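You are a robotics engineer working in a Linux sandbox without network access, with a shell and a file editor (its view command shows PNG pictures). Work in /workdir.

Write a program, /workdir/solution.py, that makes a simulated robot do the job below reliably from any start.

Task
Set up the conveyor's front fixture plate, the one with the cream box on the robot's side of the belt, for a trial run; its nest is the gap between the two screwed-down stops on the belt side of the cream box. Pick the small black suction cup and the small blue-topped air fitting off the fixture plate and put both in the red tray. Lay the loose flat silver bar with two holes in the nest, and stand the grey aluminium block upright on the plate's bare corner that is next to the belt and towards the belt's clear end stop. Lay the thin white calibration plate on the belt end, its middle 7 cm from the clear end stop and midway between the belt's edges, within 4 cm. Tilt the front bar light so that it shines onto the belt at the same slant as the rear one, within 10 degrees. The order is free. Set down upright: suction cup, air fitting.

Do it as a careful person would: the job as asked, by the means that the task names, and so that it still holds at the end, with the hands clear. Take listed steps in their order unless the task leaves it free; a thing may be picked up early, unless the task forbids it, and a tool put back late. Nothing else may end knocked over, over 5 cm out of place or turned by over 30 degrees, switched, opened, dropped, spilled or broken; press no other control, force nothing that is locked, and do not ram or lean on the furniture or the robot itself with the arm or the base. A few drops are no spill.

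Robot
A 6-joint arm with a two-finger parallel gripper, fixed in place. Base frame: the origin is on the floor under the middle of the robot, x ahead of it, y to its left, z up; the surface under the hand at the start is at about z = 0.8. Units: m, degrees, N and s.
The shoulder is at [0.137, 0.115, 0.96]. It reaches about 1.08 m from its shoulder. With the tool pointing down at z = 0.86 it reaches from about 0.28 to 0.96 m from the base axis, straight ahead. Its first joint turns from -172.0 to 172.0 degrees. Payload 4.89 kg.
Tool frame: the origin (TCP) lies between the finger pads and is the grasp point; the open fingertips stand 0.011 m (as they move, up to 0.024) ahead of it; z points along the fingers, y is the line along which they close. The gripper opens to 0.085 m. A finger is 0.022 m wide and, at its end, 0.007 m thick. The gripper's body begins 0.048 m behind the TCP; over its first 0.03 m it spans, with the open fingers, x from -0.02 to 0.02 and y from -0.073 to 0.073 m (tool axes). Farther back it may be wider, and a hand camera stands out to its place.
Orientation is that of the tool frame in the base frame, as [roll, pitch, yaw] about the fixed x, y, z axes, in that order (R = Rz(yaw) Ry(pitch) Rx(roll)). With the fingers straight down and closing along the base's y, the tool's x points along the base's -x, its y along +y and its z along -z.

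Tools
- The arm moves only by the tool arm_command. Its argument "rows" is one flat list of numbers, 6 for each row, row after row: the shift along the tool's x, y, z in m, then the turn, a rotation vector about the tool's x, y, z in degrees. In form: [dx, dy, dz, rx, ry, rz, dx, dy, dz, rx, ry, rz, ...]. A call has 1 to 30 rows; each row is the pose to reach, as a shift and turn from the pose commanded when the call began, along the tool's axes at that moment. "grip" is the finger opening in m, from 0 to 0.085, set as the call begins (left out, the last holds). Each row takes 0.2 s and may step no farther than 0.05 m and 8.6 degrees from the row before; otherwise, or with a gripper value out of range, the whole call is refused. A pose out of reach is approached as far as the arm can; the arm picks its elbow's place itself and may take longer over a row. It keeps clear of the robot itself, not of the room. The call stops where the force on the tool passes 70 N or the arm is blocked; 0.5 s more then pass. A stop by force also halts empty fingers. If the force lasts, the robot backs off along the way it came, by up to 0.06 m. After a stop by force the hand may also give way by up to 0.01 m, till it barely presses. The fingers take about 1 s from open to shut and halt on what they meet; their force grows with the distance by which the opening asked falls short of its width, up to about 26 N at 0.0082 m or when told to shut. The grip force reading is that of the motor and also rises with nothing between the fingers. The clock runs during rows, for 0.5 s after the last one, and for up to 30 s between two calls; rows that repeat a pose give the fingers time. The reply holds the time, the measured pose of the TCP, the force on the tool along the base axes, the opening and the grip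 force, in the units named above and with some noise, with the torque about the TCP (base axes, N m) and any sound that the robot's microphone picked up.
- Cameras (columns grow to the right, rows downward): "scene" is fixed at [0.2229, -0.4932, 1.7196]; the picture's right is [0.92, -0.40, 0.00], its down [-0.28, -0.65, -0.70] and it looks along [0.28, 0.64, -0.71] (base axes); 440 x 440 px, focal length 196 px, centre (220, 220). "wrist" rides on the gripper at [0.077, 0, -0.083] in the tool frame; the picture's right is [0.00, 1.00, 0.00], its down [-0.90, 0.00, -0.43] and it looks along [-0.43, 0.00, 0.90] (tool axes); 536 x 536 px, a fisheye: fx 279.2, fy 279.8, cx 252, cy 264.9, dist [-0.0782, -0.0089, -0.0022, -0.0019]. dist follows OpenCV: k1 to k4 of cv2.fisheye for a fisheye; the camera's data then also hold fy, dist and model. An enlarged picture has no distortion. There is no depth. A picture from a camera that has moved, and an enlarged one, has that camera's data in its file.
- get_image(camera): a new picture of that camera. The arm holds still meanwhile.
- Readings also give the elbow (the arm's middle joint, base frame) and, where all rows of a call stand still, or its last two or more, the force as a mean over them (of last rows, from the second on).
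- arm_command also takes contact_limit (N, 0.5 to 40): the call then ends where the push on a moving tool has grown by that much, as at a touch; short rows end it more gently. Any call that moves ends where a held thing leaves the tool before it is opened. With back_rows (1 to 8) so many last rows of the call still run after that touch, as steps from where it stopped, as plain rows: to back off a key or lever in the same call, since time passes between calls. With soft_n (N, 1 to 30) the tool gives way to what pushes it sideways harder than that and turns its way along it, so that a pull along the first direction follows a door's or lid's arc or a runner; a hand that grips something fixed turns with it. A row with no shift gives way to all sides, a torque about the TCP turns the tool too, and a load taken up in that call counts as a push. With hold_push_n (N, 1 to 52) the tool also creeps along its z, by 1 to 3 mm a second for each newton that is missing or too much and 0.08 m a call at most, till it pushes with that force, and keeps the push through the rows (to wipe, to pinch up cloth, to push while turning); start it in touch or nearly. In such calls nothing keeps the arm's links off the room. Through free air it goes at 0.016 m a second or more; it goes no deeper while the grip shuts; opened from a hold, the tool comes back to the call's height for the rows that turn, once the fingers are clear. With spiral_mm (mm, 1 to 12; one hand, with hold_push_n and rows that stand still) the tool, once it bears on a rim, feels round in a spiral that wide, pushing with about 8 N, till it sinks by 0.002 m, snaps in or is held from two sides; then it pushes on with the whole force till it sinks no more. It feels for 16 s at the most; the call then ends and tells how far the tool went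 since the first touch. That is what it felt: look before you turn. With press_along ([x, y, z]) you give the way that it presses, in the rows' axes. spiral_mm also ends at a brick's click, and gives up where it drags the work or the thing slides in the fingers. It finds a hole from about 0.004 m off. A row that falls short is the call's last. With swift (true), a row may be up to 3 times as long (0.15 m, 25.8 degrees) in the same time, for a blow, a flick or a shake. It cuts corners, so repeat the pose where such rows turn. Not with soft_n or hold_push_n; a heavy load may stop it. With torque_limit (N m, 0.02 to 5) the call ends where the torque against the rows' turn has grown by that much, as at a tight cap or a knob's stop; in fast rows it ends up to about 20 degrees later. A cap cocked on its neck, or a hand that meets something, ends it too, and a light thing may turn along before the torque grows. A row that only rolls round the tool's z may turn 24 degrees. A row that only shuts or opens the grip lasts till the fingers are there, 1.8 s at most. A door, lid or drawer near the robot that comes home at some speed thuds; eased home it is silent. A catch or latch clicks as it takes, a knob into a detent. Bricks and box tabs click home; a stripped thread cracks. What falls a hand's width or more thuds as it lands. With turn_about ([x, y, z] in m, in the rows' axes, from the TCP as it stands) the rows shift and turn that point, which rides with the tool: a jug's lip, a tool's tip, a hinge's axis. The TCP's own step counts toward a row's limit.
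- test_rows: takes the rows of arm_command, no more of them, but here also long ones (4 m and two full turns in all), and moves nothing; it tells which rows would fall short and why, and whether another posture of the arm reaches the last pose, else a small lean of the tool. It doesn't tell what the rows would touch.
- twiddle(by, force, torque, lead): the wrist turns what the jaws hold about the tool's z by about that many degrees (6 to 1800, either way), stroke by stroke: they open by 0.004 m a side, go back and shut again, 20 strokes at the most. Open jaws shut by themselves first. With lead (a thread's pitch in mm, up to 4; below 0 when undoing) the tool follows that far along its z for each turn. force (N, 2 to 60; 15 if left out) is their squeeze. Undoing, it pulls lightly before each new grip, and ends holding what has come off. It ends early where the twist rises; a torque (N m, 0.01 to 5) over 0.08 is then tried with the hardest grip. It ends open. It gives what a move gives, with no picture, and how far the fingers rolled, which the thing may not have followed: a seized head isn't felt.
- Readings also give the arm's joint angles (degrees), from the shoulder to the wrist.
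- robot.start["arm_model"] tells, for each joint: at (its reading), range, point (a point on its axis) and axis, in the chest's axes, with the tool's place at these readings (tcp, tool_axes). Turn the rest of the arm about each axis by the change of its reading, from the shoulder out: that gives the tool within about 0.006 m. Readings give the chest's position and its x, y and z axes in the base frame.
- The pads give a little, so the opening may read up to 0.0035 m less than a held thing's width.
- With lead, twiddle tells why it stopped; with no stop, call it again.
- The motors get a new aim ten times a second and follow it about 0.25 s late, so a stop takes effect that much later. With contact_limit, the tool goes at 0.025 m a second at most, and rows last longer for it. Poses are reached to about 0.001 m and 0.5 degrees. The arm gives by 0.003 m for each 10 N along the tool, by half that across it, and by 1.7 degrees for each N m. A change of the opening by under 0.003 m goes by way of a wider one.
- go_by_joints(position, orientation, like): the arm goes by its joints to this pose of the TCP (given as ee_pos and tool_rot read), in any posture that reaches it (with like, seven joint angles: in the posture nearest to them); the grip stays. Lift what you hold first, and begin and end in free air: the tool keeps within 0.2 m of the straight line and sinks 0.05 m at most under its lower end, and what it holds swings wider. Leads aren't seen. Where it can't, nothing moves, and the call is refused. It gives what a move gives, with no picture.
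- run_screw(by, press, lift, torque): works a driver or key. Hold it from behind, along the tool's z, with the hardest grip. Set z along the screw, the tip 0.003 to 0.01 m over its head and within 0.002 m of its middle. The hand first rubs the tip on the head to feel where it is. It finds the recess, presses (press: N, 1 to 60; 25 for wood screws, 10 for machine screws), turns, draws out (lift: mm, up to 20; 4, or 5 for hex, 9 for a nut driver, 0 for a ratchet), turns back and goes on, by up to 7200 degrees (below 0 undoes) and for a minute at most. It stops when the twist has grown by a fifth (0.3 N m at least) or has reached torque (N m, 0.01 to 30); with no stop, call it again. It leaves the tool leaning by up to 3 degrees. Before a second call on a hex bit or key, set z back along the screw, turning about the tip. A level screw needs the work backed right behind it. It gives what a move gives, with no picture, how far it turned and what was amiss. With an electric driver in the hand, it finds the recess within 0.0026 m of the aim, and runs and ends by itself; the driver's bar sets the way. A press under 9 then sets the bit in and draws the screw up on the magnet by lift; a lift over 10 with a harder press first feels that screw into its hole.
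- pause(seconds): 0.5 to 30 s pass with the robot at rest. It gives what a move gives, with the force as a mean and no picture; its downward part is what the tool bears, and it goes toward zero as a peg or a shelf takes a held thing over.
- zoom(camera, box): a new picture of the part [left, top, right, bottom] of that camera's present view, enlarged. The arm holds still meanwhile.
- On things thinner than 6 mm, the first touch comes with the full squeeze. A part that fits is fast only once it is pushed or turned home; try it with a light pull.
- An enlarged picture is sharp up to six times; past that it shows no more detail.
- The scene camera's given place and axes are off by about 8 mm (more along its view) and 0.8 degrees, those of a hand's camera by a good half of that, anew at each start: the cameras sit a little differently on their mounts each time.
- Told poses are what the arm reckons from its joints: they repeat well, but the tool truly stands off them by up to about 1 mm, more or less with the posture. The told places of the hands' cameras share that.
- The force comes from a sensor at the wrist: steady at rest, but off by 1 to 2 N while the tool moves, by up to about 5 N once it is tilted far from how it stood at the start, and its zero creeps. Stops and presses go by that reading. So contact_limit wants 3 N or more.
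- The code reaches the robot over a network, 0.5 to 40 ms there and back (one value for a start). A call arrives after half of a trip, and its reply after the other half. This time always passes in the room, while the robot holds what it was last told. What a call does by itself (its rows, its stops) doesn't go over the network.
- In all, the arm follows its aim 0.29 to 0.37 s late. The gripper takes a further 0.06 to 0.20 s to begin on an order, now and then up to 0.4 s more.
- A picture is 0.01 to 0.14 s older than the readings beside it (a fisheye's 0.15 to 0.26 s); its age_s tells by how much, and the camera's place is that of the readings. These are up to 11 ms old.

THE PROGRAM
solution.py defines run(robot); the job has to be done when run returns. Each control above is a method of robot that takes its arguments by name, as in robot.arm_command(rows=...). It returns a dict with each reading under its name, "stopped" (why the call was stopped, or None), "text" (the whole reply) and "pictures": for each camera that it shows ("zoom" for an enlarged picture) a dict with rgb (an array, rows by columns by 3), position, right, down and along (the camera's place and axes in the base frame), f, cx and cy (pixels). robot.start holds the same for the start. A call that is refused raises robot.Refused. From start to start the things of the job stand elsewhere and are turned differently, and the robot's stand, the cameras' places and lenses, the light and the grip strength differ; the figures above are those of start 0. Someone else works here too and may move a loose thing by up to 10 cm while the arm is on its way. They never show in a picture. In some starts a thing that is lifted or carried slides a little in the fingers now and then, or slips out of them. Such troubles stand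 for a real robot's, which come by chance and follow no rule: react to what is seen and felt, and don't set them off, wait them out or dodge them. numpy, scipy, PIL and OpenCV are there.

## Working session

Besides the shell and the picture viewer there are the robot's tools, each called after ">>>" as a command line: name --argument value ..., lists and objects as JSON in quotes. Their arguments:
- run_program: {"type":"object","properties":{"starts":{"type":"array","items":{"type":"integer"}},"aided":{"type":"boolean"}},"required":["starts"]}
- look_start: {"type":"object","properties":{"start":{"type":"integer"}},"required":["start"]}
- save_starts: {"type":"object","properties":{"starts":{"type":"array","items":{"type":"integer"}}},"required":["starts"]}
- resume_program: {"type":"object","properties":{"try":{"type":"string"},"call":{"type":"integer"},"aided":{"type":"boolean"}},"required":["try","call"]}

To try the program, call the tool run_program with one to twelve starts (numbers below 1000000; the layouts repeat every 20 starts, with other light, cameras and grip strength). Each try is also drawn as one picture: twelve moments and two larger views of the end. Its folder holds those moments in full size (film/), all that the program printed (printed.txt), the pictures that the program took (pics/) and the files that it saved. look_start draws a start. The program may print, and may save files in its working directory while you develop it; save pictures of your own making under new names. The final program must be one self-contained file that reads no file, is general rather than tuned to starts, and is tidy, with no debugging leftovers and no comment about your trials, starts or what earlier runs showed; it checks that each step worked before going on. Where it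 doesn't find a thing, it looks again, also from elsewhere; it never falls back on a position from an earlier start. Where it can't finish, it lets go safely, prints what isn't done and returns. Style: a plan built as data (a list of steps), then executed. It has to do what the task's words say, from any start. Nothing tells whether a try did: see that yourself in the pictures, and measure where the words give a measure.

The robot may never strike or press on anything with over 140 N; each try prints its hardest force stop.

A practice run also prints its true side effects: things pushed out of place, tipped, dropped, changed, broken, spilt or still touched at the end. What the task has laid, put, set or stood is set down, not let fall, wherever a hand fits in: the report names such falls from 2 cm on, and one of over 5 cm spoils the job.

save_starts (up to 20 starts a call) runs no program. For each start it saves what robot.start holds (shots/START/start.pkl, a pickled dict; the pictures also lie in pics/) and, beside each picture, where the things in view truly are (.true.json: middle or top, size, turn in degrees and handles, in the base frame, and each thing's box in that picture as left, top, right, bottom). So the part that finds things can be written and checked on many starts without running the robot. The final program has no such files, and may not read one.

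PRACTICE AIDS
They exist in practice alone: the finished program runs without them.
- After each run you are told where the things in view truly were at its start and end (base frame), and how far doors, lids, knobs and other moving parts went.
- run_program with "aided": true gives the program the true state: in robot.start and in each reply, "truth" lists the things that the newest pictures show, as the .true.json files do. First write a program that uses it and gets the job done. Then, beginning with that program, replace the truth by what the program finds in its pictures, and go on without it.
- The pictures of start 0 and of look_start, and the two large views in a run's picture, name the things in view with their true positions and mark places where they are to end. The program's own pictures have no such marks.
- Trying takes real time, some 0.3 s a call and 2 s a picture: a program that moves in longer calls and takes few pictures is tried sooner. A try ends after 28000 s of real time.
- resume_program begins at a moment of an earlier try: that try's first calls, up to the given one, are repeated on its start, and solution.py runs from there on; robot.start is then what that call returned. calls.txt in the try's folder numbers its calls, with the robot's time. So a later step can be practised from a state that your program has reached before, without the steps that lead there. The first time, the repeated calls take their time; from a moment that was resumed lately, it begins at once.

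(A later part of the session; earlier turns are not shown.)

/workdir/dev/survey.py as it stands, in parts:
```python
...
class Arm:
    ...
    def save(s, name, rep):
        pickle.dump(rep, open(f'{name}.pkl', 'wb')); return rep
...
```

>>> run_program --starts '[161,200,201,202,203,205,206,207,208,209,210,213]'

```text
start 161: the program ran to its end; ended at 408 s after 244 calls; force stops 0; side effects: none; picture: runs/035_start161/film.png
truly, at the start (base frame, m): reject tray top [0.47, 0.368, 0.802], turned -155.0 degrees; push-in air fitting middle [0.809, -0.12, 1.06], turned -93.0 degrees; aluminium sample block middle [0.381, 0.053, 0.823], turned 178.0 degrees; front fixture plate corner top [0.78, -0.112, 1.05], turned -90.0 degrees; front bar light middle [0.856, 0.407, 1.113], turned to 5.0 degrees (shut 0.0, open 75.0); spare stop block middle [0.5, -0.026, 0.804], turned -90.0 degrees; front fixture nest top [0.79, 0.008, 1.052], turned -90.0 degrees; dotted calibration plate middle [0.365, -0.121, 0.802], turned -89.0 degrees; belt end top [0.936, -0.155, 1.017], turned -90.0 degrees
truly, at the end (base frame, m): spare suction cup middle [0.497, 0.379, 0.816], turned -81.0 degrees; reject tray top [0.47, 0.368, 0.802], turned -155.0 degrees; push-in air fitting middle [0.443, 0.353, 0.814], turned -53.0 degrees; aluminium sample block middle [0.786, -0.116, 1.073], turned 180.0 degrees; front fixture plate corner top [0.78, -0.112, 1.05], turned -90.0 degrees; front bar light middle [0.856, 0.407, 1.113], turned to 39.7 degrees (shut 0.0, open 75.0); spare stop block middle [0.795, 0.008, 1.054], turned -90.0 degrees; front fixture nest top [0.79, 0.008, 1.052], turned -90.0 degrees; dotted calibration plate middle [0.933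, -0.145, 1.019], turned -90.0 degrees; belt end top [0.936, -0.155, 1.017], turned -90.0 degrees; front fixture plate middle [0.74, -0.001, 1.0], slid to 0.0 (shut 0.0, open 0.932); circuit board middle [0.984, 0.035, 1.018], turned -89.0 degrees
truly, parts that move: front bar light turns from 0 (shut) to 75 (open) degrees: 5 at the start, 5 to 39.7 on the way, 39.7 at the end; front fixture plate slides from 0 (shut) to 932 (open) mm: 0 at the start, 0 to 0 on the way, 0 at the end; front drag chain bend slides from 0 (shut) to 468 (open) mm: 0 at the start, 0 to 0 on the way, 0 at the end; rear board pusher slides from 0 (shut) to 92 (open) mm: 0 at the start, 0 to 0 on the way, 0 at the end; rear fixture plate slides from 0 (shut) to 932 (open) mm: 0 at the start, 0 to 0 on the way, 0 at the end; rear drag chain bend slides from 0 (shut) to 468 (open) mm: 0 at the start, 0 to 0 on the way, 0 at the end; main switch turns from 0 (shut) to 90 (open) degrees: 90 at the start, 90 to 90 on the way, 90 at the end; belt start button slides from 0 (shut) to 3 (open) mm: -0 at the start, -0 to -0 on the way, -0 at the end
To lay the calibration plate on the belt end: it slipped out of the fingers.

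start 200: the program ran to its end; ended at 372 s after 220 calls; force stops 0; side effects: none; picture: runs/035_start200/film.png
truly, at the start (base frame, m): reject tray top [0.405, 0.337, 0.802], turned 168.0 degrees; push-in air fitting middle [0.723, -0.131, 1.06], turned 3.0 degrees; aluminium sample block middle [0.451, 0.008, 0.823], turned 16.0 degrees; front fixture plate corner top [0.73, -0.162, 1.05], turned -90.0 degrees; front bar light middle [0.806, 0.357, 1.113], turned to 5.0 degrees (shut 0.0, open 75.0); spare stop block middle [0.341, -0.117, 0.804], turned -93.0 degrees; dotted calibration plate middle [0.275, -0.2, 0.802], turned -90.0 degrees; belt end top [0.886, -0.205, 1.017], turned -90.0 degrees
truly, at the end (base frame, m): spare suction cup middle [0.433, 0.329, 0.816], turned -104.0 degrees; reject tray top [0.405, 0.337, 0.802], turned 168.0 degrees; push-in air fitting middle [0.374, 0.342, 0.814], turned 36.0 degrees; aluminium sample block middle [0.736, -0.165, 1.073], turned 0.0 degrees; front fixture plate corner top [0.73, -0.162, 1.05], turned -90.0 degrees; front bar light middle [0.806, 0.357, 1.113], turned to 40.3 degrees (shut 0.0, open 75.0); spare stop block middle [0.744, -0.041, 1.054], turned -90.0 degrees; front fixture nest top [0.74, -0.042, 1.052], turned -90.0 degrees; dotted calibration plate middle [0.883, -0.198, 1.019], turned -90.0 degrees; belt end top [0.886, -0.205, 1.017], turned -90.0 degrees; front fixture plate middle [0.69, -0.051, 1.0], slid to 0.0 (shut 0.0, open 0.932); circuit board middle [0.934, -0.015, 1.018], turned -89.0 degrees
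truly, parts that move: front bar light turns from 0 (shut) to 75 (open) degrees: 5 at the start, 4.9 to 40.3 on the way, 40.3 at the end; front fixture plate slides from 0 (shut) to 932 (open) mm: 0 at the start, 0 to 0 on the way, 0 at the end; front drag chain bend slides from 0 (shut) to 468 (open) mm: 0 at the start, 0 to 0 on the way, 0 at the end; rear board pusher slides from 0 (shut) to 92 (open) mm: 0 at the start, 0 to 0 on the way, 0 at the end; rear fixture plate slides from 0 (shut) to 932 (open) mm: 0 at the start, 0 to 0 on the way, 0 at the end; rear drag chain bend slides from 0 (shut) to 468 (open) mm: 0 at the start, 0 to 0 on the way, 0 at the end; main switch turns from 0 (shut) to 90 (open) degrees: 90 at the start, 90 to 90 on the way, 90 at the end; belt start button slides from 0 (shut) to 3 (open) mm: -0 at the start, -0 to -0 on the way, -0 at the end

start 201: the program ran to its end; ended at 367 s after 217 calls; force stops 0; side effects: none; picture: runs/035_start201/film.png
truly, at the start (base frame, m): reject tray top [0.47, 0.368, 0.802], turned -155.0 degrees; push-in air fitting middle [0.809, -0.12, 1.06], turned -93.0 degrees; aluminium sample block middle [0.381, 0.053, 0.823], turned 178.0 degrees; front fixture plate corner top [0.78, -0.112, 1.05], turned -90.0 degrees; front bar light middle [0.856, 0.407, 1.113], turned to 5.0 degrees (shut 0.0, open 75.0); spare stop block middle [0.5, -0.026, 0.804], turned -90.0 degrees; dotted calibration plate middle [0.365, -0.121, 0.802], turned -89.0 degrees; belt end top [0.936, -0.155, 1.017], turned -90.0 degrees
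truly, at the end (base frame, m): spare suction cup middle [0.499, 0.38, 0.816], turned -93.0 degrees; reject tray top [0.47, 0.368, 0.802], turned -155.0 degrees; push-in air fitting middle [0.444, 0.354, 0.814], turned -54.0 degrees; aluminium sample block middle [0.786, -0.115, 1.073], turned -180.0 degrees; front fixture plate corner top [0.78, -0.112, 1.05], turned -90.0 degrees; front bar light middle [0.856, 0.407, 1.113], turned to 40.4 degrees (shut 0.0, open 75.0); spare stop block middle [0.794, 0.009, 1.054], turned -90.0 degrees; front fixture nest top [0.79, 0.008, 1.052], turned -90.0 degrees; dotted calibration plate middle [0.933, -0.146, 1.019], turned -90.0 degrees; belt end top [0.936, -0.155, 1.017], turned -90.0 degrees; front fixture plate middle [0.74, -0.001, 1.0], slid to 0.0 (shut 0.0, open 0.932); circuit board middle [0.984, 0.035, 1.018], turned -89.0 degrees
truly, parts that move: front bar light turns from 0 (shut) to 75 (open) degrees: 5 at the start, 5 to 40.4 on the way, 40.4 at the end; front fixture plate slides from 0 (shut) to 932 (open) mm: 0 at the start, 0 to 0 on the way, 0 at the end; front drag chain bend slides from 0 (shut) to 468 (open) mm: 0 at the start, 0 to 0 on the way, 0 at the end; rear board pusher slides from 0 (shut) to 92 (open) mm: 0 at the start, 0 to 0 on the way, 0 at the end; rear fixture plate slides from 0 (shut) to 932 (open) mm: 0 at the start, 0 to 0 on the way, 0 at the end; rear drag chain bend slides from 0 (shut) to 468 (open) mm: 0 at the start, 0 to 0 on the way, 0 at the end; main switch turns from 0 (shut) to 90 (open) degrees: 90 at the start, 90 to 90 on the way, 90 at the end; belt start button slides from 0 (shut) to 3 (open) mm: -0 at the start, -0 to -0 on the way, -0 at the end

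start 202: the program ran to its end; ended at 430 s after 256 calls; force stops 0; side effects: none; picture: runs/035_start202/film.png
truly, at the start (base frame, m): reject tray top [0.395, 0.219, 0.802], turned -37.0 degrees; push-in air fitting middle [0.758, -0.192, 1.06], turned -9.0 degrees; aluminium sample block middle [0.299, -0.079, 0.823], turned -15.0 degrees; front fixture plate corner top [0.73, -0.212, 1.05], turned -90.0 degrees; front bar light middle [0.806, 0.307, 1.113], turned to 5.0 degrees (shut 0.0, open 75.0); spare stop block middle [0.365, -0.128, 0.804], turned 18.0 degrees; front fixture nest top [0.74, -0.092, 1.052], turned -90.0 degrees; dotted calibration plate middle [0.275, -0.25, 0.802], turned -90.0 degrees; belt end top [0.886, -0.255, 1.017], turned -90.0 degrees
truly, at the end (base frame, m): spare suction cup middle [0.418, 0.199, 0.816], turned 95.0 degrees; reject tray top [0.395, 0.219, 0.802], turned -37.0 degrees; push-in air fitting middle [0.371, 0.236, 0.814], turned 36.0 degrees; aluminium sample block middle [0.736, -0.215, 1.073], turned 0.0 degrees; front fixture plate corner top [0.73, -0.212, 1.05], turned -90.0 degrees; front bar light middle [0.806, 0.307, 1.113], turned to 40.3 degrees (shut 0.0, open 75.0); spare stop block middle [0.743, -0.092, 1.054], turned 90.0 degrees; front fixture nest top [0.74, -0.092, 1.052], turned -90.0 degrees; dotted calibration plate middle [0.885, -0.247, 1.019], turned -90.0 degrees; belt end top [0.886, -0.255, 1.017], turned -90.0 degrees; front fixture plate middle [0.69, -0.101, 1.0], slid to 0.0 (shut 0.0, open 0.932); circuit board middle [0.934, -0.065, 1.018], turned -89.0 degrees
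truly, parts that move: front bar light turns from 0 (shut) to 75 (open) degrees: 5 at the start, 5 to 40.3 on the way, 40.3 at the end; front fixture plate slides from 0 (shut) to 932 (open) mm: 0 at the start, 0 to 0 on the way, 0 at the end; front drag chain bend slides from 0 (shut) to 468 (open) mm: 0 at the start, 0 to 0 on the way, 0 at the end; rear board pusher slides from 0 (shut) to 92 (open) mm: 0 at the start, 0 to 0 on the way, 0 at the end; rear fixture plate slides from 0 (shut) to 932 (open) mm: 0 at the start, 0 to 0 on the way, 0 at the end; rear drag chain bend slides from 0 (shut) to 468 (open) mm: 0 at the start, 0 to 0 on the way, 0 at the end; main switch turns from 0 (shut) to 90 (open) degrees: 90 at the start, 90 to 90 on the way, 90 at the end; belt start button slides from 0 (shut) to 3 (open) mm: -0 at the start, -0 to -0 on the way, -0 at the end
To lay the calibration plate on the belt end: it slipped out of the fingers.
To lay the silver bar in the nest: the fingers missed the silver bar.

start 203: the program ran to its end; ended at 368 s after 217 calls; force stops 0; side effects: none; picture: runs/035_start203/film.png
truly, at the start (base frame, m): reject tray top [0.437, 0.216, 0.802], turned -175.0 degrees; push-in air fitting middle [0.735, -0.139, 1.06], turned -12.0 degrees; aluminium sample block middle [0.43, 0.047, 0.823], turned -87.0 degrees; front fixture plate corner top [0.73, -0.162, 1.05], turned -90.0 degrees; front bar light middle [0.806, 0.357, 1.113], turned to 5.0 degrees (shut 0.0, open 75.0); spare stop block middle [0.407, -0.082, 0.804], turned -20.0 degrees; front fixture nest top [0.74, -0.042, 1.052], turned -90.0 degrees; dotted calibration plate middle [0.275, -0.2, 0.802], turned -90.0 degrees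; belt end top [0.886, -0.205, 1.017], turned -90.0 degrees
truly, at the end (base frame, m): spare suction cup middle [0.467, 0.217, 0.816], turned 78.0 degrees; reject tray top [0.437, 0.216, 0.802], turned -175.0 degrees; push-in air fitting middle [0.408, 0.212, 0.814], turned 25.0 degrees; aluminium sample block middle [0.736, -0.163, 1.073], turned -90.0 degrees; front fixture plate corner top [0.73, -0.162, 1.05], turned -90.0 degrees; front bar light middle [0.806, 0.357, 1.113], turned to 40.3 degrees (shut 0.0, open 75.0); spare stop block middle [0.743, -0.041, 1.054], turned -90.0 degrees; front fixture nest top [0.74, -0.042, 1.052], turned -90.0 degrees; dotted calibration plate middle [0.885, -0.196, 1.019], turned -90.0 degrees; belt end top [0.886, -0.205, 1.017], turned -90.0 degrees; front fixture plate middle [0.69, -0.051, 1.0], slid to 0.0 (shut 0.0, open 0.932); circuit board middle [0.934, -0.015, 1.018], turned -89.0 degrees
truly, parts that move: front bar light turns from 0 (shut) to 75 (open) degrees: 5 at the start, 5 to 40.3 on the way, 40.3 at the end; front fixture plate slides from 0 (shut) to 932 (open) mm: 0 at the start, 0 to 0 on the way, 0 at the end; front drag chain bend slides from 0 (shut) to 468 (open) mm: 0 at the start, 0 to 0 on the way, 0 at the end; rear board pusher slides from 0 (shut) to 92 (open) mm: 0 at the start, 0 to 0 on the way, 0 at the end; rear fixture plate slides from 0 (shut) to 932 (open) mm: 0 at the start, 0 to 0 on the way, 0 at the end; rear drag chain bend slides from 0 (shut) to 468 (open) mm: 0 at the start, 0 to 0 on the way, 0 at the end; front board pusher slides from 0 (shut) to 92 (open) mm: 0 at the start, 0 to 0 on the way, 0 at the end; main switch turns from 0 (shut) to 90 (open) degrees: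 90 at the start, 90 to 90 on the way, 90 at the end

start 205: the program ran to its end; ended at 387 s after 236 calls; force stops 0; side effects: none; picture: runs/035_start205/film.png
truly, at the start (base frame, m): reject tray top [0.27, 0.188, 0.802], turned 115.0 degrees; aluminium sample block middle [0.392, -0.064, 0.823], turned 67.0 degrees; front fixture plate corner top [0.73, -0.262, 1.05], turned -90.0 degrees; front bar light middle [0.806, 0.257, 1.113], turned to 5.0 degrees (shut 0.0, open 75.0); spare stop block middle [0.371, -0.167, 0.804], turned -67.0 degrees; front fixture nest top [0.74, -0.142, 1.052], turned -90.0 degrees; dotted calibration plate middle [0.288, -0.249, 0.802], turned -91.0 degrees; belt end top [0.886, -0.305, 1.017], turned -90.0 degrees
truly, at the end (base frame, m): spare suction cup middle [0.258, 0.215, 0.816], turned 137.0 degrees; reject tray top [0.27, 0.188, 0.802], turned 115.0 degrees; push-in air fitting middle [0.283, 0.162, 0.814], turned -164.0 degrees; aluminium sample block middle [0.736, -0.263, 1.073], turned 90.0 degrees; front fixture plate corner top [0.73, -0.262, 1.05], turned -90.0 degrees; front bar light middle [0.806, 0.257, 1.113], turned to 40.7 degrees (shut 0.0, open 75.0); spare stop block middle [0.744, -0.14, 1.054], turned -90.0 degrees; front fixture nest top [0.74, -0.142, 1.052], turned -90.0 degrees; dotted calibration plate middle [0.885, -0.294, 1.019], turned -90.0 degrees; belt end top [0.886, -0.305, 1.017], turned -90.0 degrees; front fixture plate middle [0.69, -0.151, 1.0], slid to 0.0 (shut 0.0, open 0.932); circuit board middle [0.934, -0.115, 1.018], turned -89.0 degrees
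truly, parts that move: front bar light turns from 0 (shut) to 75 (open) degrees: 5 at the start, 5 to 40.7 on the way, 40.7 at the end; front fixture plate slides from 0 (shut) to 932 (open) mm: 0 at the start, 0 to 0 on the way, 0 at the end; front drag chain bend slides from 0 (shut) to 468 (open) mm: 0 at the start, 0 to 0 on the way, 0 at the end; rear board pusher slides from 0 (shut) to 92 (open) mm: 0 at the start, 0 to 0 on the way, 0 at the end; rear fixture plate slides from 0 (shut) to 932 (open) mm: 0 at the start, 0 to 0 on the way, 0 at the end; rear drag chain bend slides from 0 (shut) to 468 (open) mm: 0 at the start, 0 to 0 on the way, 0 at the end; main switch turns from 0 (shut) to 90 (open) degrees: 90 at the start, 90 to 90 on the way, 90 at the end; belt start button slides from 0 (shut) to 3 (open) mm: -0 at the start, -0 to -0 on the way, -0 at the end
To lay the calibration plate on the belt end: the fingers missed the calibration plate.

start 206: the program ran to its end; ended at 409 s after 239 calls; force stops 0; side effects: none; picture: runs/035_start206/film.png
truly, at the start (base frame, m): reject tray top [0.284, 0.328, 0.802], turned -163.0 degrees; push-in air fitting middle [0.709, -0.132, 1.06], turned 128.0 degrees; aluminium sample block middle [0.431, 0.005, 0.823], turned -111.0 degrees; front fixture plate corner top [0.73, -0.162, 1.05], turned -90.0 degrees; front bar light middle [0.806, 0.357, 1.113], turned to 5.0 degrees (shut 0.0, open 75.0); spare stop block middle [0.308, -0.123, 0.804], turned 92.0 degrees; front fixture nest top [0.74, -0.042, 1.052], turned -90.0 degrees; dotted calibration plate middle [0.275, -0.2, 0.802], turned -90.0 degrees; belt end top [0.886, -0.205, 1.017], turned -90.0 degrees
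truly, at the end (base frame, m): spare suction cup middle [0.312, 0.334, 0.816], turned 36.0 degrees; reject tray top [0.284, 0.328, 0.802], turned -163.0 degrees; push-in air fitting middle [0.253, 0.319, 0.814], turned 171.0 degrees; aluminium sample block middle [0.736, -0.165, 1.073], turned -90.0 degrees; front fixture plate corner top [0.73, -0.162, 1.05], turned -90.0 degrees; front bar light middle [0.806, 0.357, 1.113], turned to 40.3 degrees (shut 0.0, open 75.0); spare stop block middle [0.744, -0.042, 1.054], turned 90.0 degrees; front fixture nest top [0.74, -0.042, 1.052], turned -90.0 degrees; dotted calibration plate middle [0.883, -0.196, 1.019], turned -90.0 degrees; belt end top [0.886, -0.205, 1.017], turned -90.0 degrees; front fixture plate middle [0.69, -0.051, 1.0], slid to 0.0 (shut 0.0, open 0.932); circuit board middle [0.934, -0.015, 1.018], turned -89.0 degrees
truly, parts that move: front bar light turns from 0 (shut) to 75 (open) degrees: 5 at the start, 5 to 40.3 on the way, 40.3 at the end; front fixture plate slides from 0 (shut) to 932 (open) mm: 0 at the start, 0 to 0 on the way, 0 at the end; front drag chain bend slides from 0 (shut) to 468 (open) mm: 0 at the start, 0 to 0 on the way, 0 at the end; rear board pusher slides from 0 (shut) to 92 (open) mm: 0 at the start, 0 to 0 on the way, 0 at the end; rear fixture plate slides from 0 (shut) to 932 (open) mm: 0 at the start, 0 to 0 on the way, 0 at the end; main switch turns from 0 (shut) to 90 (open) degrees: 90 at the start, 90 to 90 on the way, 90 at the end; belt start button slides from 0 (shut) to 3 (open) mm: -0 at the start, -0 to -0 on the way, -0 at the end; rear bar light turns from 0 (shut) to 75 (open) degrees: 42 at the start, 42 to 42 on the way, 42 at the end
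To lay the silver bar in the nest: the fingers missed the silver bar.

start 207: the program ran to its end; ended at 381 s after 221 calls; force stops 0; side effects: none; picture: runs/035_start207/film.png
truly, at the start (base frame, m): spare suction cup middle [0.761, -0.123, 1.062], turned -71.0 degrees; reject tray top [0.345, 0.215, 0.802], turned 113.0 degrees; push-in air fitting middle [0.72, -0.18, 1.06], turned -28.0 degrees; aluminium sample block middle [0.41, -0.005, 0.823], turned 155.0 degrees; front fixture plate corner top [0.73, -0.212, 1.05], turned -90.0 degrees; front bar light middle [0.806, 0.307, 1.113], turned to 5.0 degrees (shut 0.0, open 75.0); spare stop block middle [0.374, -0.144, 0.804], turned 5.0 degrees; front fixture nest top [0.74, -0.092, 1.052], turned -90.0 degrees; dotted calibration plate middle [0.337, -0.256, 0.802], turned -179.0 degrees; belt end top [0.886, -0.255, 1.017], turned -90.0 degrees; front fixture plate middle [0.69, -0.101, 1.0], slid to 0.0 (shut 0.0, open 0.932)
truly, at the end (base frame, m): spare suction cup middle [0.333, 0.242, 0.816], turned -34.0 degrees; reject tray top [0.345, 0.215, 0.802], turned 113.0 degrees; push-in air fitting middle [0.355, 0.188, 0.814], turned 10.0 degrees; aluminium sample block middle [0.737, -0.215, 1.073], turned -180.0 degrees; front fixture plate corner top [0.73, -0.212, 1.05], turned -90.0 degrees; front bar light middle [0.806, 0.307, 1.113], turned to 40.7 degrees (shut 0.0, open 75.0); spare stop block middle [0.743, -0.091, 1.054], turned 90.0 degrees; front fixture nest top [0.74, -0.092, 1.052], turned -90.0 degrees; dotted calibration plate middle [0.883, -0.245, 1.019], turned -90.0 degrees; belt end top [0.886, -0.255, 1.017], turned -90.0 degrees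; front fixture plate middle [0.69, -0.101, 1.0], slid to 0.0 (shut 0.0, open 0.932); circuit board middle [0.934, -0.065, 1.018], turned -89.0 degrees
truly, parts that move: front bar light turns from 0 (shut) to 75 (open) degrees: 5 at the start, 5 to 40.7 on the way, 40.7 at the end; front fixture plate slides from 0 (shut) to 932 (open) mm: 0 at the start, 0 to 0 on the way, 0 at the end; front drag chain bend slides from 0 (shut) to 468 (open) mm: 0 at the start, 0 to 0 on the way, 0 at the end; rear board pusher slides from 0 (shut) to 92 (open) mm: 0 at the start, 0 to 0 on the way, 0 at the end; rear fixture plate slides from 0 (shut) to 932 (open) mm: 0 at the start, 0 to 0 on the way, 0 at the end; front board pusher slides from 0 (shut) to 92 (open) mm: 0 at the start, 0 to 0 on the way, 0 at the end; main switch turns from 0 (shut) to 90 (open) degrees: 90 at the start, 90 to 90 on the way, 90 at the end; belt start button slides from 0 (shut) to 3 (open) mm: -0 at the start, -0 to -0 on the way, -0 at the end

start 208: the program ran to its end; ended at 366 s after 220 calls; force stops 0; side effects: none; picture: runs/035_start208/film.png
truly, at the start (base frame, m): reject tray top [0.311, 0.39, 0.802], turned -90.0 degrees; aluminium sample block middle [0.34, 0.065, 0.823], turned -10.0 degrees; front fixture plate corner top [0.78, -0.112, 1.05], turned -90.0 degrees; front bar light middle [0.856, 0.407, 1.113], turned to 5.0 degrees (shut 0.0, open 75.0); spare stop block middle [0.494, -0.052, 0.804], turned 54.0 degrees; front fixture nest top [0.79, 0.008, 1.052], turned -90.0 degrees; dotted calibration plate middle [0.325, -0.15, 0.802], turned -90.0 degrees; belt end top [0.936, -0.155, 1.017], turned -90.0 degrees
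truly, at the end (base frame, m): spare suction cup middle [0.311, 0.419, 0.816], turned -11.0 degrees; reject tray top [0.311, 0.39, 0.802], turned -90.0 degrees; push-in air fitting middle [0.312, 0.358, 0.814], turned -177.0 degrees; aluminium sample block middle [0.786, -0.115, 1.073], turned 0.0 degrees; front fixture plate corner top [0.78, -0.112, 1.05], turned -90.0 degrees; front bar light middle [0.856, 0.407, 1.113], turned to 40.2 degrees (shut 0.0, open 75.0); spare stop block middle [0.794, 0.008, 1.054], turned 90.0 degrees; front fixture nest top [0.79, 0.008, 1.052], turned -90.0 degrees; dotted calibration plate middle [0.933, -0.145, 1.019], turned -89.0 degrees; belt end top [0.936, -0.155, 1.017], turned -90.0 degrees; front fixture plate middle [0.74, -0.001, 1.0], slid to 0.0 (shut 0.0, open 0.932); circuit board middle [0.984, 0.035, 1.018], turned -89.0 degrees
truly, parts that move: front bar light turns from 0 (shut) to 75 (open) degrees: 5 at the start, 5 to 40.2 on the way, 40.2 at the end; front fixture plate slides from 0 (shut) to 932 (open) mm: 0 at the start, 0 to 0 on the way, 0 at the end; front drag chain bend slides from 0 (shut) to 468 (open) mm: 0 at the start, 0 to 0 on the way, 0 at the end; rear board pusher slides from 0 (shut) to 92 (open) mm: 0 at the start, 0 to 0 on the way, 0 at the end; rear fixture plate slides from 0 (shut) to 932 (open) mm: 0 at the start, 0 to 0 on the way, 0 at the end; main switch turns from 0 (shut) to 90 (open) degrees: 90 at the start, 90 to 90 on the way, 90 at the end; belt start button slides from 0 (shut) to 3 (open) mm: -0 at the start, -0 to -0 on the way, -0 at the end; belt speed dial turns from -60 (shut) to 60 (open) degrees: 0 at the start, 0 to 0 on the way, 0 at the end

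start 209: the program ran to its end; ended at 593 s after 337 calls; force stops 0; side effects: none; picture: runs/035_start209/film.png
truly, at the start (base frame, m): reject tray top [0.436, 0.254, 0.802], turned 85.0 degrees; aluminium sample block middle [0.423, 0.065, 0.823], turned 112.0 degrees; front fixture plate corner top [0.73, -0.162, 1.05], turned -90.0 degrees; front bar light middle [0.806, 0.357, 1.113], turned to 5.0 degrees (shut 0.0, open 75.0); spare stop block middle [0.393, -0.128, 0.804], turned 53.0 degrees; front fixture nest top [0.74, -0.042, 1.052], turned -90.0 degrees; dotted calibration plate middle [0.275, -0.2, 0.802], turned -90.0 degrees; belt end top [0.886, -0.205, 1.017], turned -90.0 degrees
truly, at the end (base frame, m): spare suction cup middle [0.438, 0.282, 0.816], turned 169.0 degrees; reject tray top [0.436, 0.254, 0.802], turned 85.0 degrees; push-in air fitting middle [0.433, 0.223, 0.814], turned -16.0 degrees; aluminium sample block middle [0.736, -0.165, 1.073], turned 90.0 degrees; front fixture plate corner top [0.73, -0.162, 1.05], turned -90.0 degrees; front bar light middle [0.806, 0.357, 1.113], turned to 39.5 degrees (shut 0.0, open 75.0); spare stop block middle [0.745, -0.042, 1.054], turned 90.0 degrees; front fixture nest top [0.74, -0.042, 1.052], turned -90.0 degrees; dotted calibration plate middle [0.885, -0.196, 1.019], turned -90.0 degrees; belt end top [0.886, -0.205, 1.017], turned -90.0 degrees; front fixture plate middle [0.69, -0.05, 1.0], slid to 0.0 (shut 0.0, open 0.932); circuit board middle [0.934, -0.015, 1.018], turned -88.0 degrees
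truly, parts that move: front bar light turns from 0 (shut) to 75 (open) degrees: 5 at the start, 4.2 to 39.5 on the way, 39.5 at the end; front fixture plate slides from 0 (shut) to 932 (open) mm: 0 at the start, 0 to 0 on the way, 0 at the end; front drag chain bend slides from 0 (shut) to 468 (open) mm: 0 at the start, 0 to 0 on the way, 0 at the end; rear board pusher slides from 0 (shut) to 92 (open) mm: 0 at the start, 0 to 0 on the way, 0 at the end; rear fixture plate slides from 0 (shut) to 932 (open) mm: 0 at the start, 0 to 0 on the way, 0 at the end; rear drag chain bend slides from 0 (shut) to 468 (open) mm: 0 at the start, 0 to 0 on the way, 0 at the end; main switch turns from 0 (shut) to 90 (open) degrees: 90 at the start, 90 to 90 on the way, 90 at the end; belt start button slides from 0 (shut) to 3 (open) mm: -0 at the start, -0 to -0 on the way, -0 at the end
To stand the air fitting in the red tray: it slipped out of the fingers.
To stand the air fitting in the red tray: it slipped out of the fingers.
To stand the aluminium block on the bare corner: it slipped out of the fingers.

start 210: the program ran to its end; ended at 381 s after 225 calls; force stops 0; side effects: none; picture: runs/035_start210/film.png
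truly, at the start (base frame, m): reject tray top [0.404, 0.375, 0.802], turned -49.0 degrees; aluminium sample block middle [0.436, -0.044, 0.823], turned -76.0 degrees; front fixture plate corner top [0.73, -0.212, 1.05], turned -90.0 degrees; front bar light middle [0.806, 0.307, 1.113], turned to 5.0 degrees (shut 0.0, open 75.0); spare stop block middle [0.444, -0.159, 0.804], turned -179.0 degrees; front fixture nest top [0.74, -0.092, 1.052], turned -90.0 degrees; dotted calibration plate middle [0.359, -0.232, 0.802], turned -180.0 degrees; belt end top [0.886, -0.255, 1.017], turned -90.0 degrees
truly, at the end (base frame, m): spare suction cup middle [0.385, 0.398, 0.816], turned -90.0 degrees; reject tray top [0.404, 0.375, 0.802], turned -49.0 degrees; push-in air fitting middle [0.424, 0.352, 0.814], turned 172.0 degrees; aluminium sample block middle [0.735, -0.214, 1.073], turned -90.0 degrees; front fixture plate corner top [0.73, -0.212, 1.05], turned -90.0 degrees; front bar light middle [0.806, 0.307, 1.113], turned to 40.8 degrees (shut 0.0, open 75.0); spare stop block middle [0.744, -0.09, 1.054], turned -90.0 degrees; front fixture nest top [0.74, -0.092, 1.052], turned -90.0 degrees; dotted calibration plate middle [0.884, -0.246, 1.019], turned 90.0 degrees; belt end top [0.886, -0.255, 1.017], turned -90.0 degrees; front fixture plate middle [0.69, -0.1, 1.0], slid to 0.0 (shut 0.0, open 0.932); circuit board middle [0.934, -0.065, 1.018], turned -88.0 degrees
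truly, parts that move: front bar light turns from 0 (shut) to 75 (open) degrees: 5 at the start, 5 to 40.8 on the way, 40.8 at the end; front fixture plate slides from 0 (shut) to 932 (open) mm: 0 at the start, 0 to 0 on the way, 0 at the end; front drag chain bend slides from 0 (shut) to 468 (open) mm: 0 at the start, 0 to 0 on the way, 0 at the end; rear board pusher slides from 0 (shut) to 92 (open) mm: 0 at the start, 0 to 0 on the way, 0 at the end; rear fixture plate slides from 0 (shut) to 932 (open) mm: 0 at the start, 0 to 0 on the way, 0 at the end; rear drag chain bend slides from 0 (shut) to 468 (open) mm: 0 at the start, 0 to 0 on the way, 0 at the end; front board pusher slides from 0 (shut) to 92 (open) mm: 0 at the start, 0 to 0 on the way, 0 at the end; main switch turns from 0 (shut) to 90 (open) degrees: 90 at the start, 90 to 90 on the way, 90 at the end

start 213: the program ran to its end; ended at 396 s after 239 calls; force stops 0; side effects: none; picture: runs/035_start213/film.png
truly, at the start (base frame, m): reject tray top [0.291, 0.244, 0.802], turned -46.0 degrees; aluminium sample block middle [0.462, -0.082, 0.823], turned 178.0 degrees; front fixture plate corner top [0.73, -0.212, 1.05], turned -90.0 degrees; front bar light middle [0.806, 0.307, 1.113], turned to 5.0 degrees (shut 0.0, open 75.0); spare stop block middle [0.447, -0.199, 0.804], turned -64.0 degrees; front fixture nest top [0.74, -0.092, 1.052], turned -90.0 degrees; dotted calibration plate middle [0.275, -0.25, 0.802], turned -90.0 degrees; belt end top [0.886, -0.255, 1.017], turned -90.0 degrees
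truly, at the end (base frame, m): spare suction cup middle [0.312, 0.222, 0.816], turned 139.0 degrees; reject tray top [0.291, 0.244, 0.802], turned -46.0 degrees; push-in air fitting middle [0.27, 0.265, 0.814], turned -39.0 degrees; aluminium sample block middle [0.736, -0.214, 1.073], turned 180.0 degrees; front fixture plate corner top [0.73, -0.212, 1.05], turned -90.0 degrees; front bar light middle [0.806, 0.307, 1.113], turned to 40.1 degrees (shut 0.0, open 75.0); spare stop block middle [0.744, -0.092, 1.054], turned -90.0 degrees; front fixture nest top [0.74, -0.092, 1.052], turned -90.0 degrees; dotted calibration plate middle [0.884, -0.244, 1.019], turned -90.0 degrees; belt end top [0.886, -0.255, 1.017], turned -90.0 degrees; front fixture plate middle [0.69, -0.101, 1.0], slid to 0.0 (shut 0.0, open 0.932); circuit board middle [0.934, -0.065, 1.018], turned -89.0 degrees
truly, parts that move: front bar light turns from 0 (shut) to 75 (open) degrees: 5 at the start, 5 to 40.1 on the way, 40.1 at the end; front fixture plate slides from 0 (shut) to 932 (open) mm: 0 at the start, 0 to 0 on the way, 0 at the end; front drag chain bend slides from 0 (shut) to 468 (open) mm: 0 at the start, 0 to 0 on the way, 0 at the end; rear board pusher slides from 0 (shut) to 92 (open) mm: 0 at the start, 0 to 0 on the way, 0 at the end; rear fixture plate slides from 0 (shut) to 932 (open) mm: 0 at the start, 0 to 0 on the way, 0 at the end; front board pusher slides from 0 (shut) to 92 (open) mm: 0 at the start, 0 to 0 on the way, 0 at the end; main switch turns from 0 (shut) to 90 (open) degrees: 90 at the start, 90 to 90 on the way, 90 at the end; belt start button slides from 0 (shut) to 3 (open) mm: -0 at the start, -0 to -0 on the way, -0 at the end
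To lay the calibration plate on the belt end: it slipped out of the fingers.
```

```bash
cd /workdir && cmp solution.py runs/035_start209/solution.py && echo final-is-tested; python3 - <<'E'
import glob
from PIL import Image, ImageDraw
runs=[161,200,201,202,203,205,206,207,208,209,210,213]
W=200
m=Image.new('RGB',(W*8,W*6))
for i,r in enumerate(runs):
    pics=sorted(glob.glob(f'runs/035_start{r}/pics/*_zoom.png'))
    for k,p in enumerate([pics[-5],pics[-3],pics[-2],pics[-1]]):
        im=Image.open(p).convert('RGB').resize((W,W)); ImageDraw.Draw(im).text((4,4),str(r),fill='cyan')
        m.paste(im,(W*(4*(i%2)+k),W*(i//2)))
m.save('v/ends.png')
E
```

```text
final-is-tested
```

View /workdir/v/ends.png

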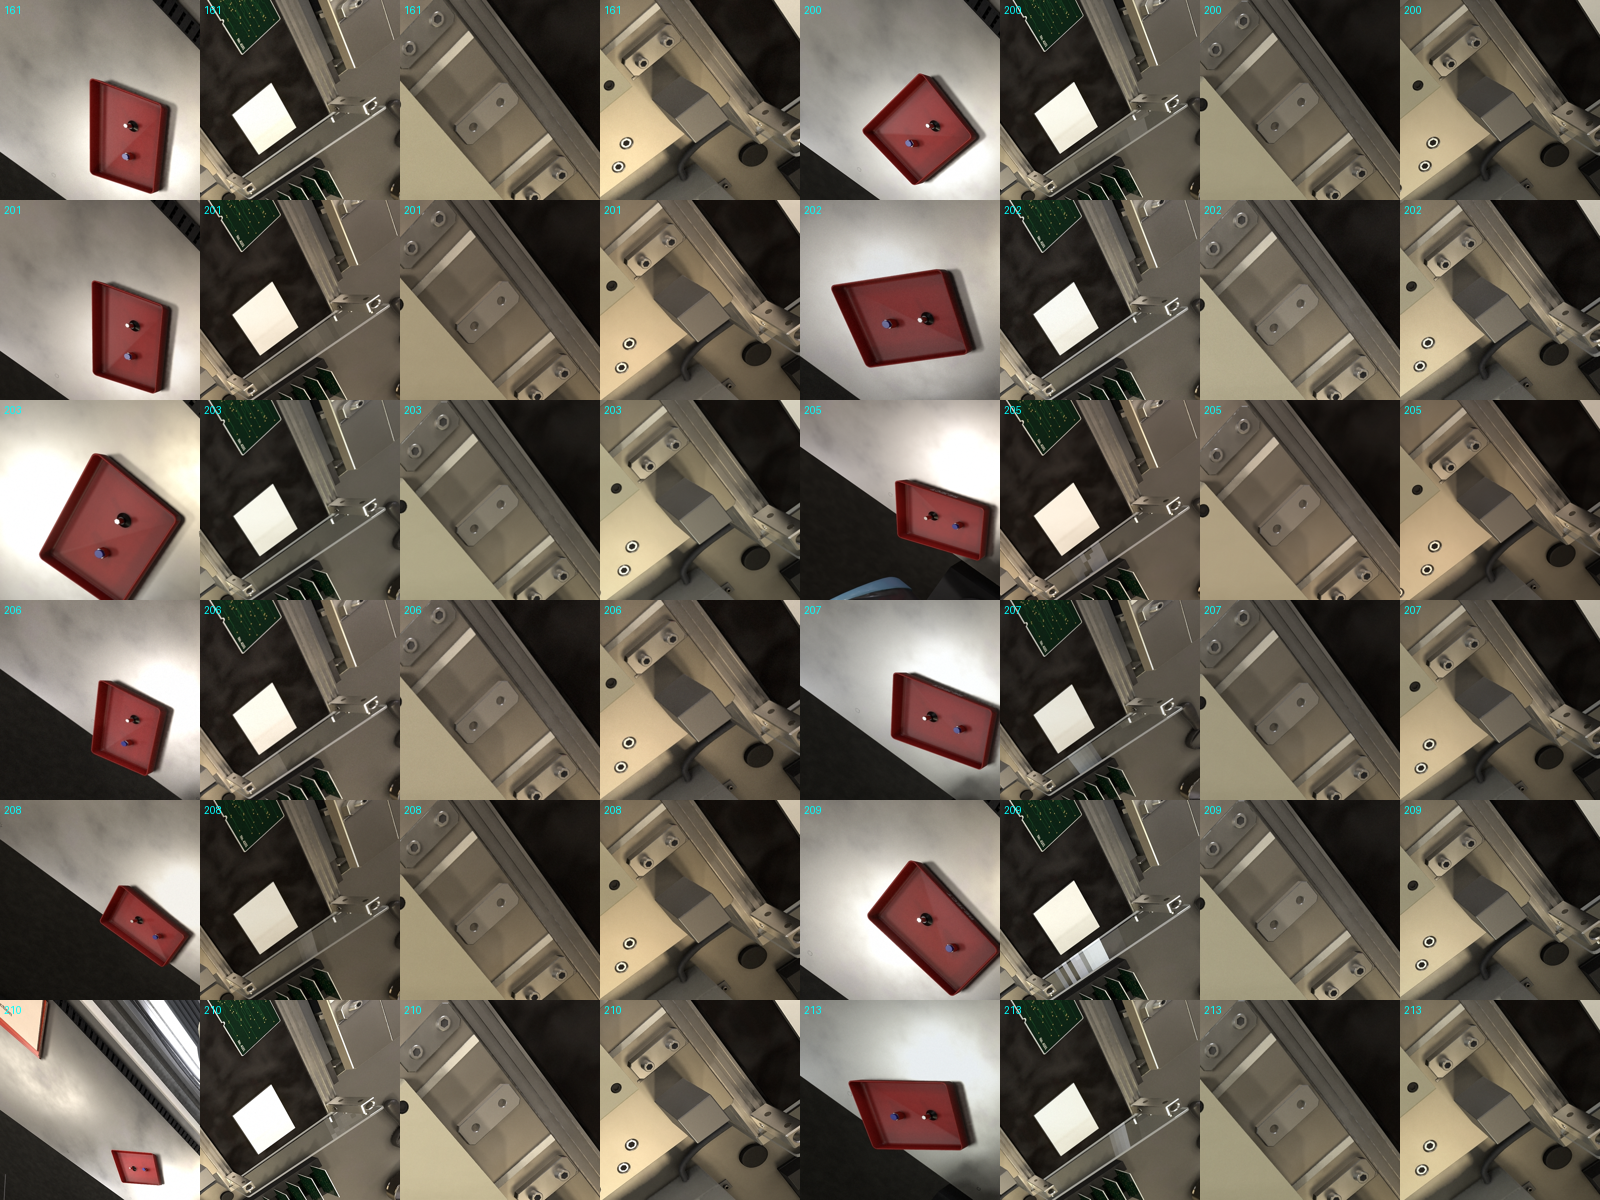

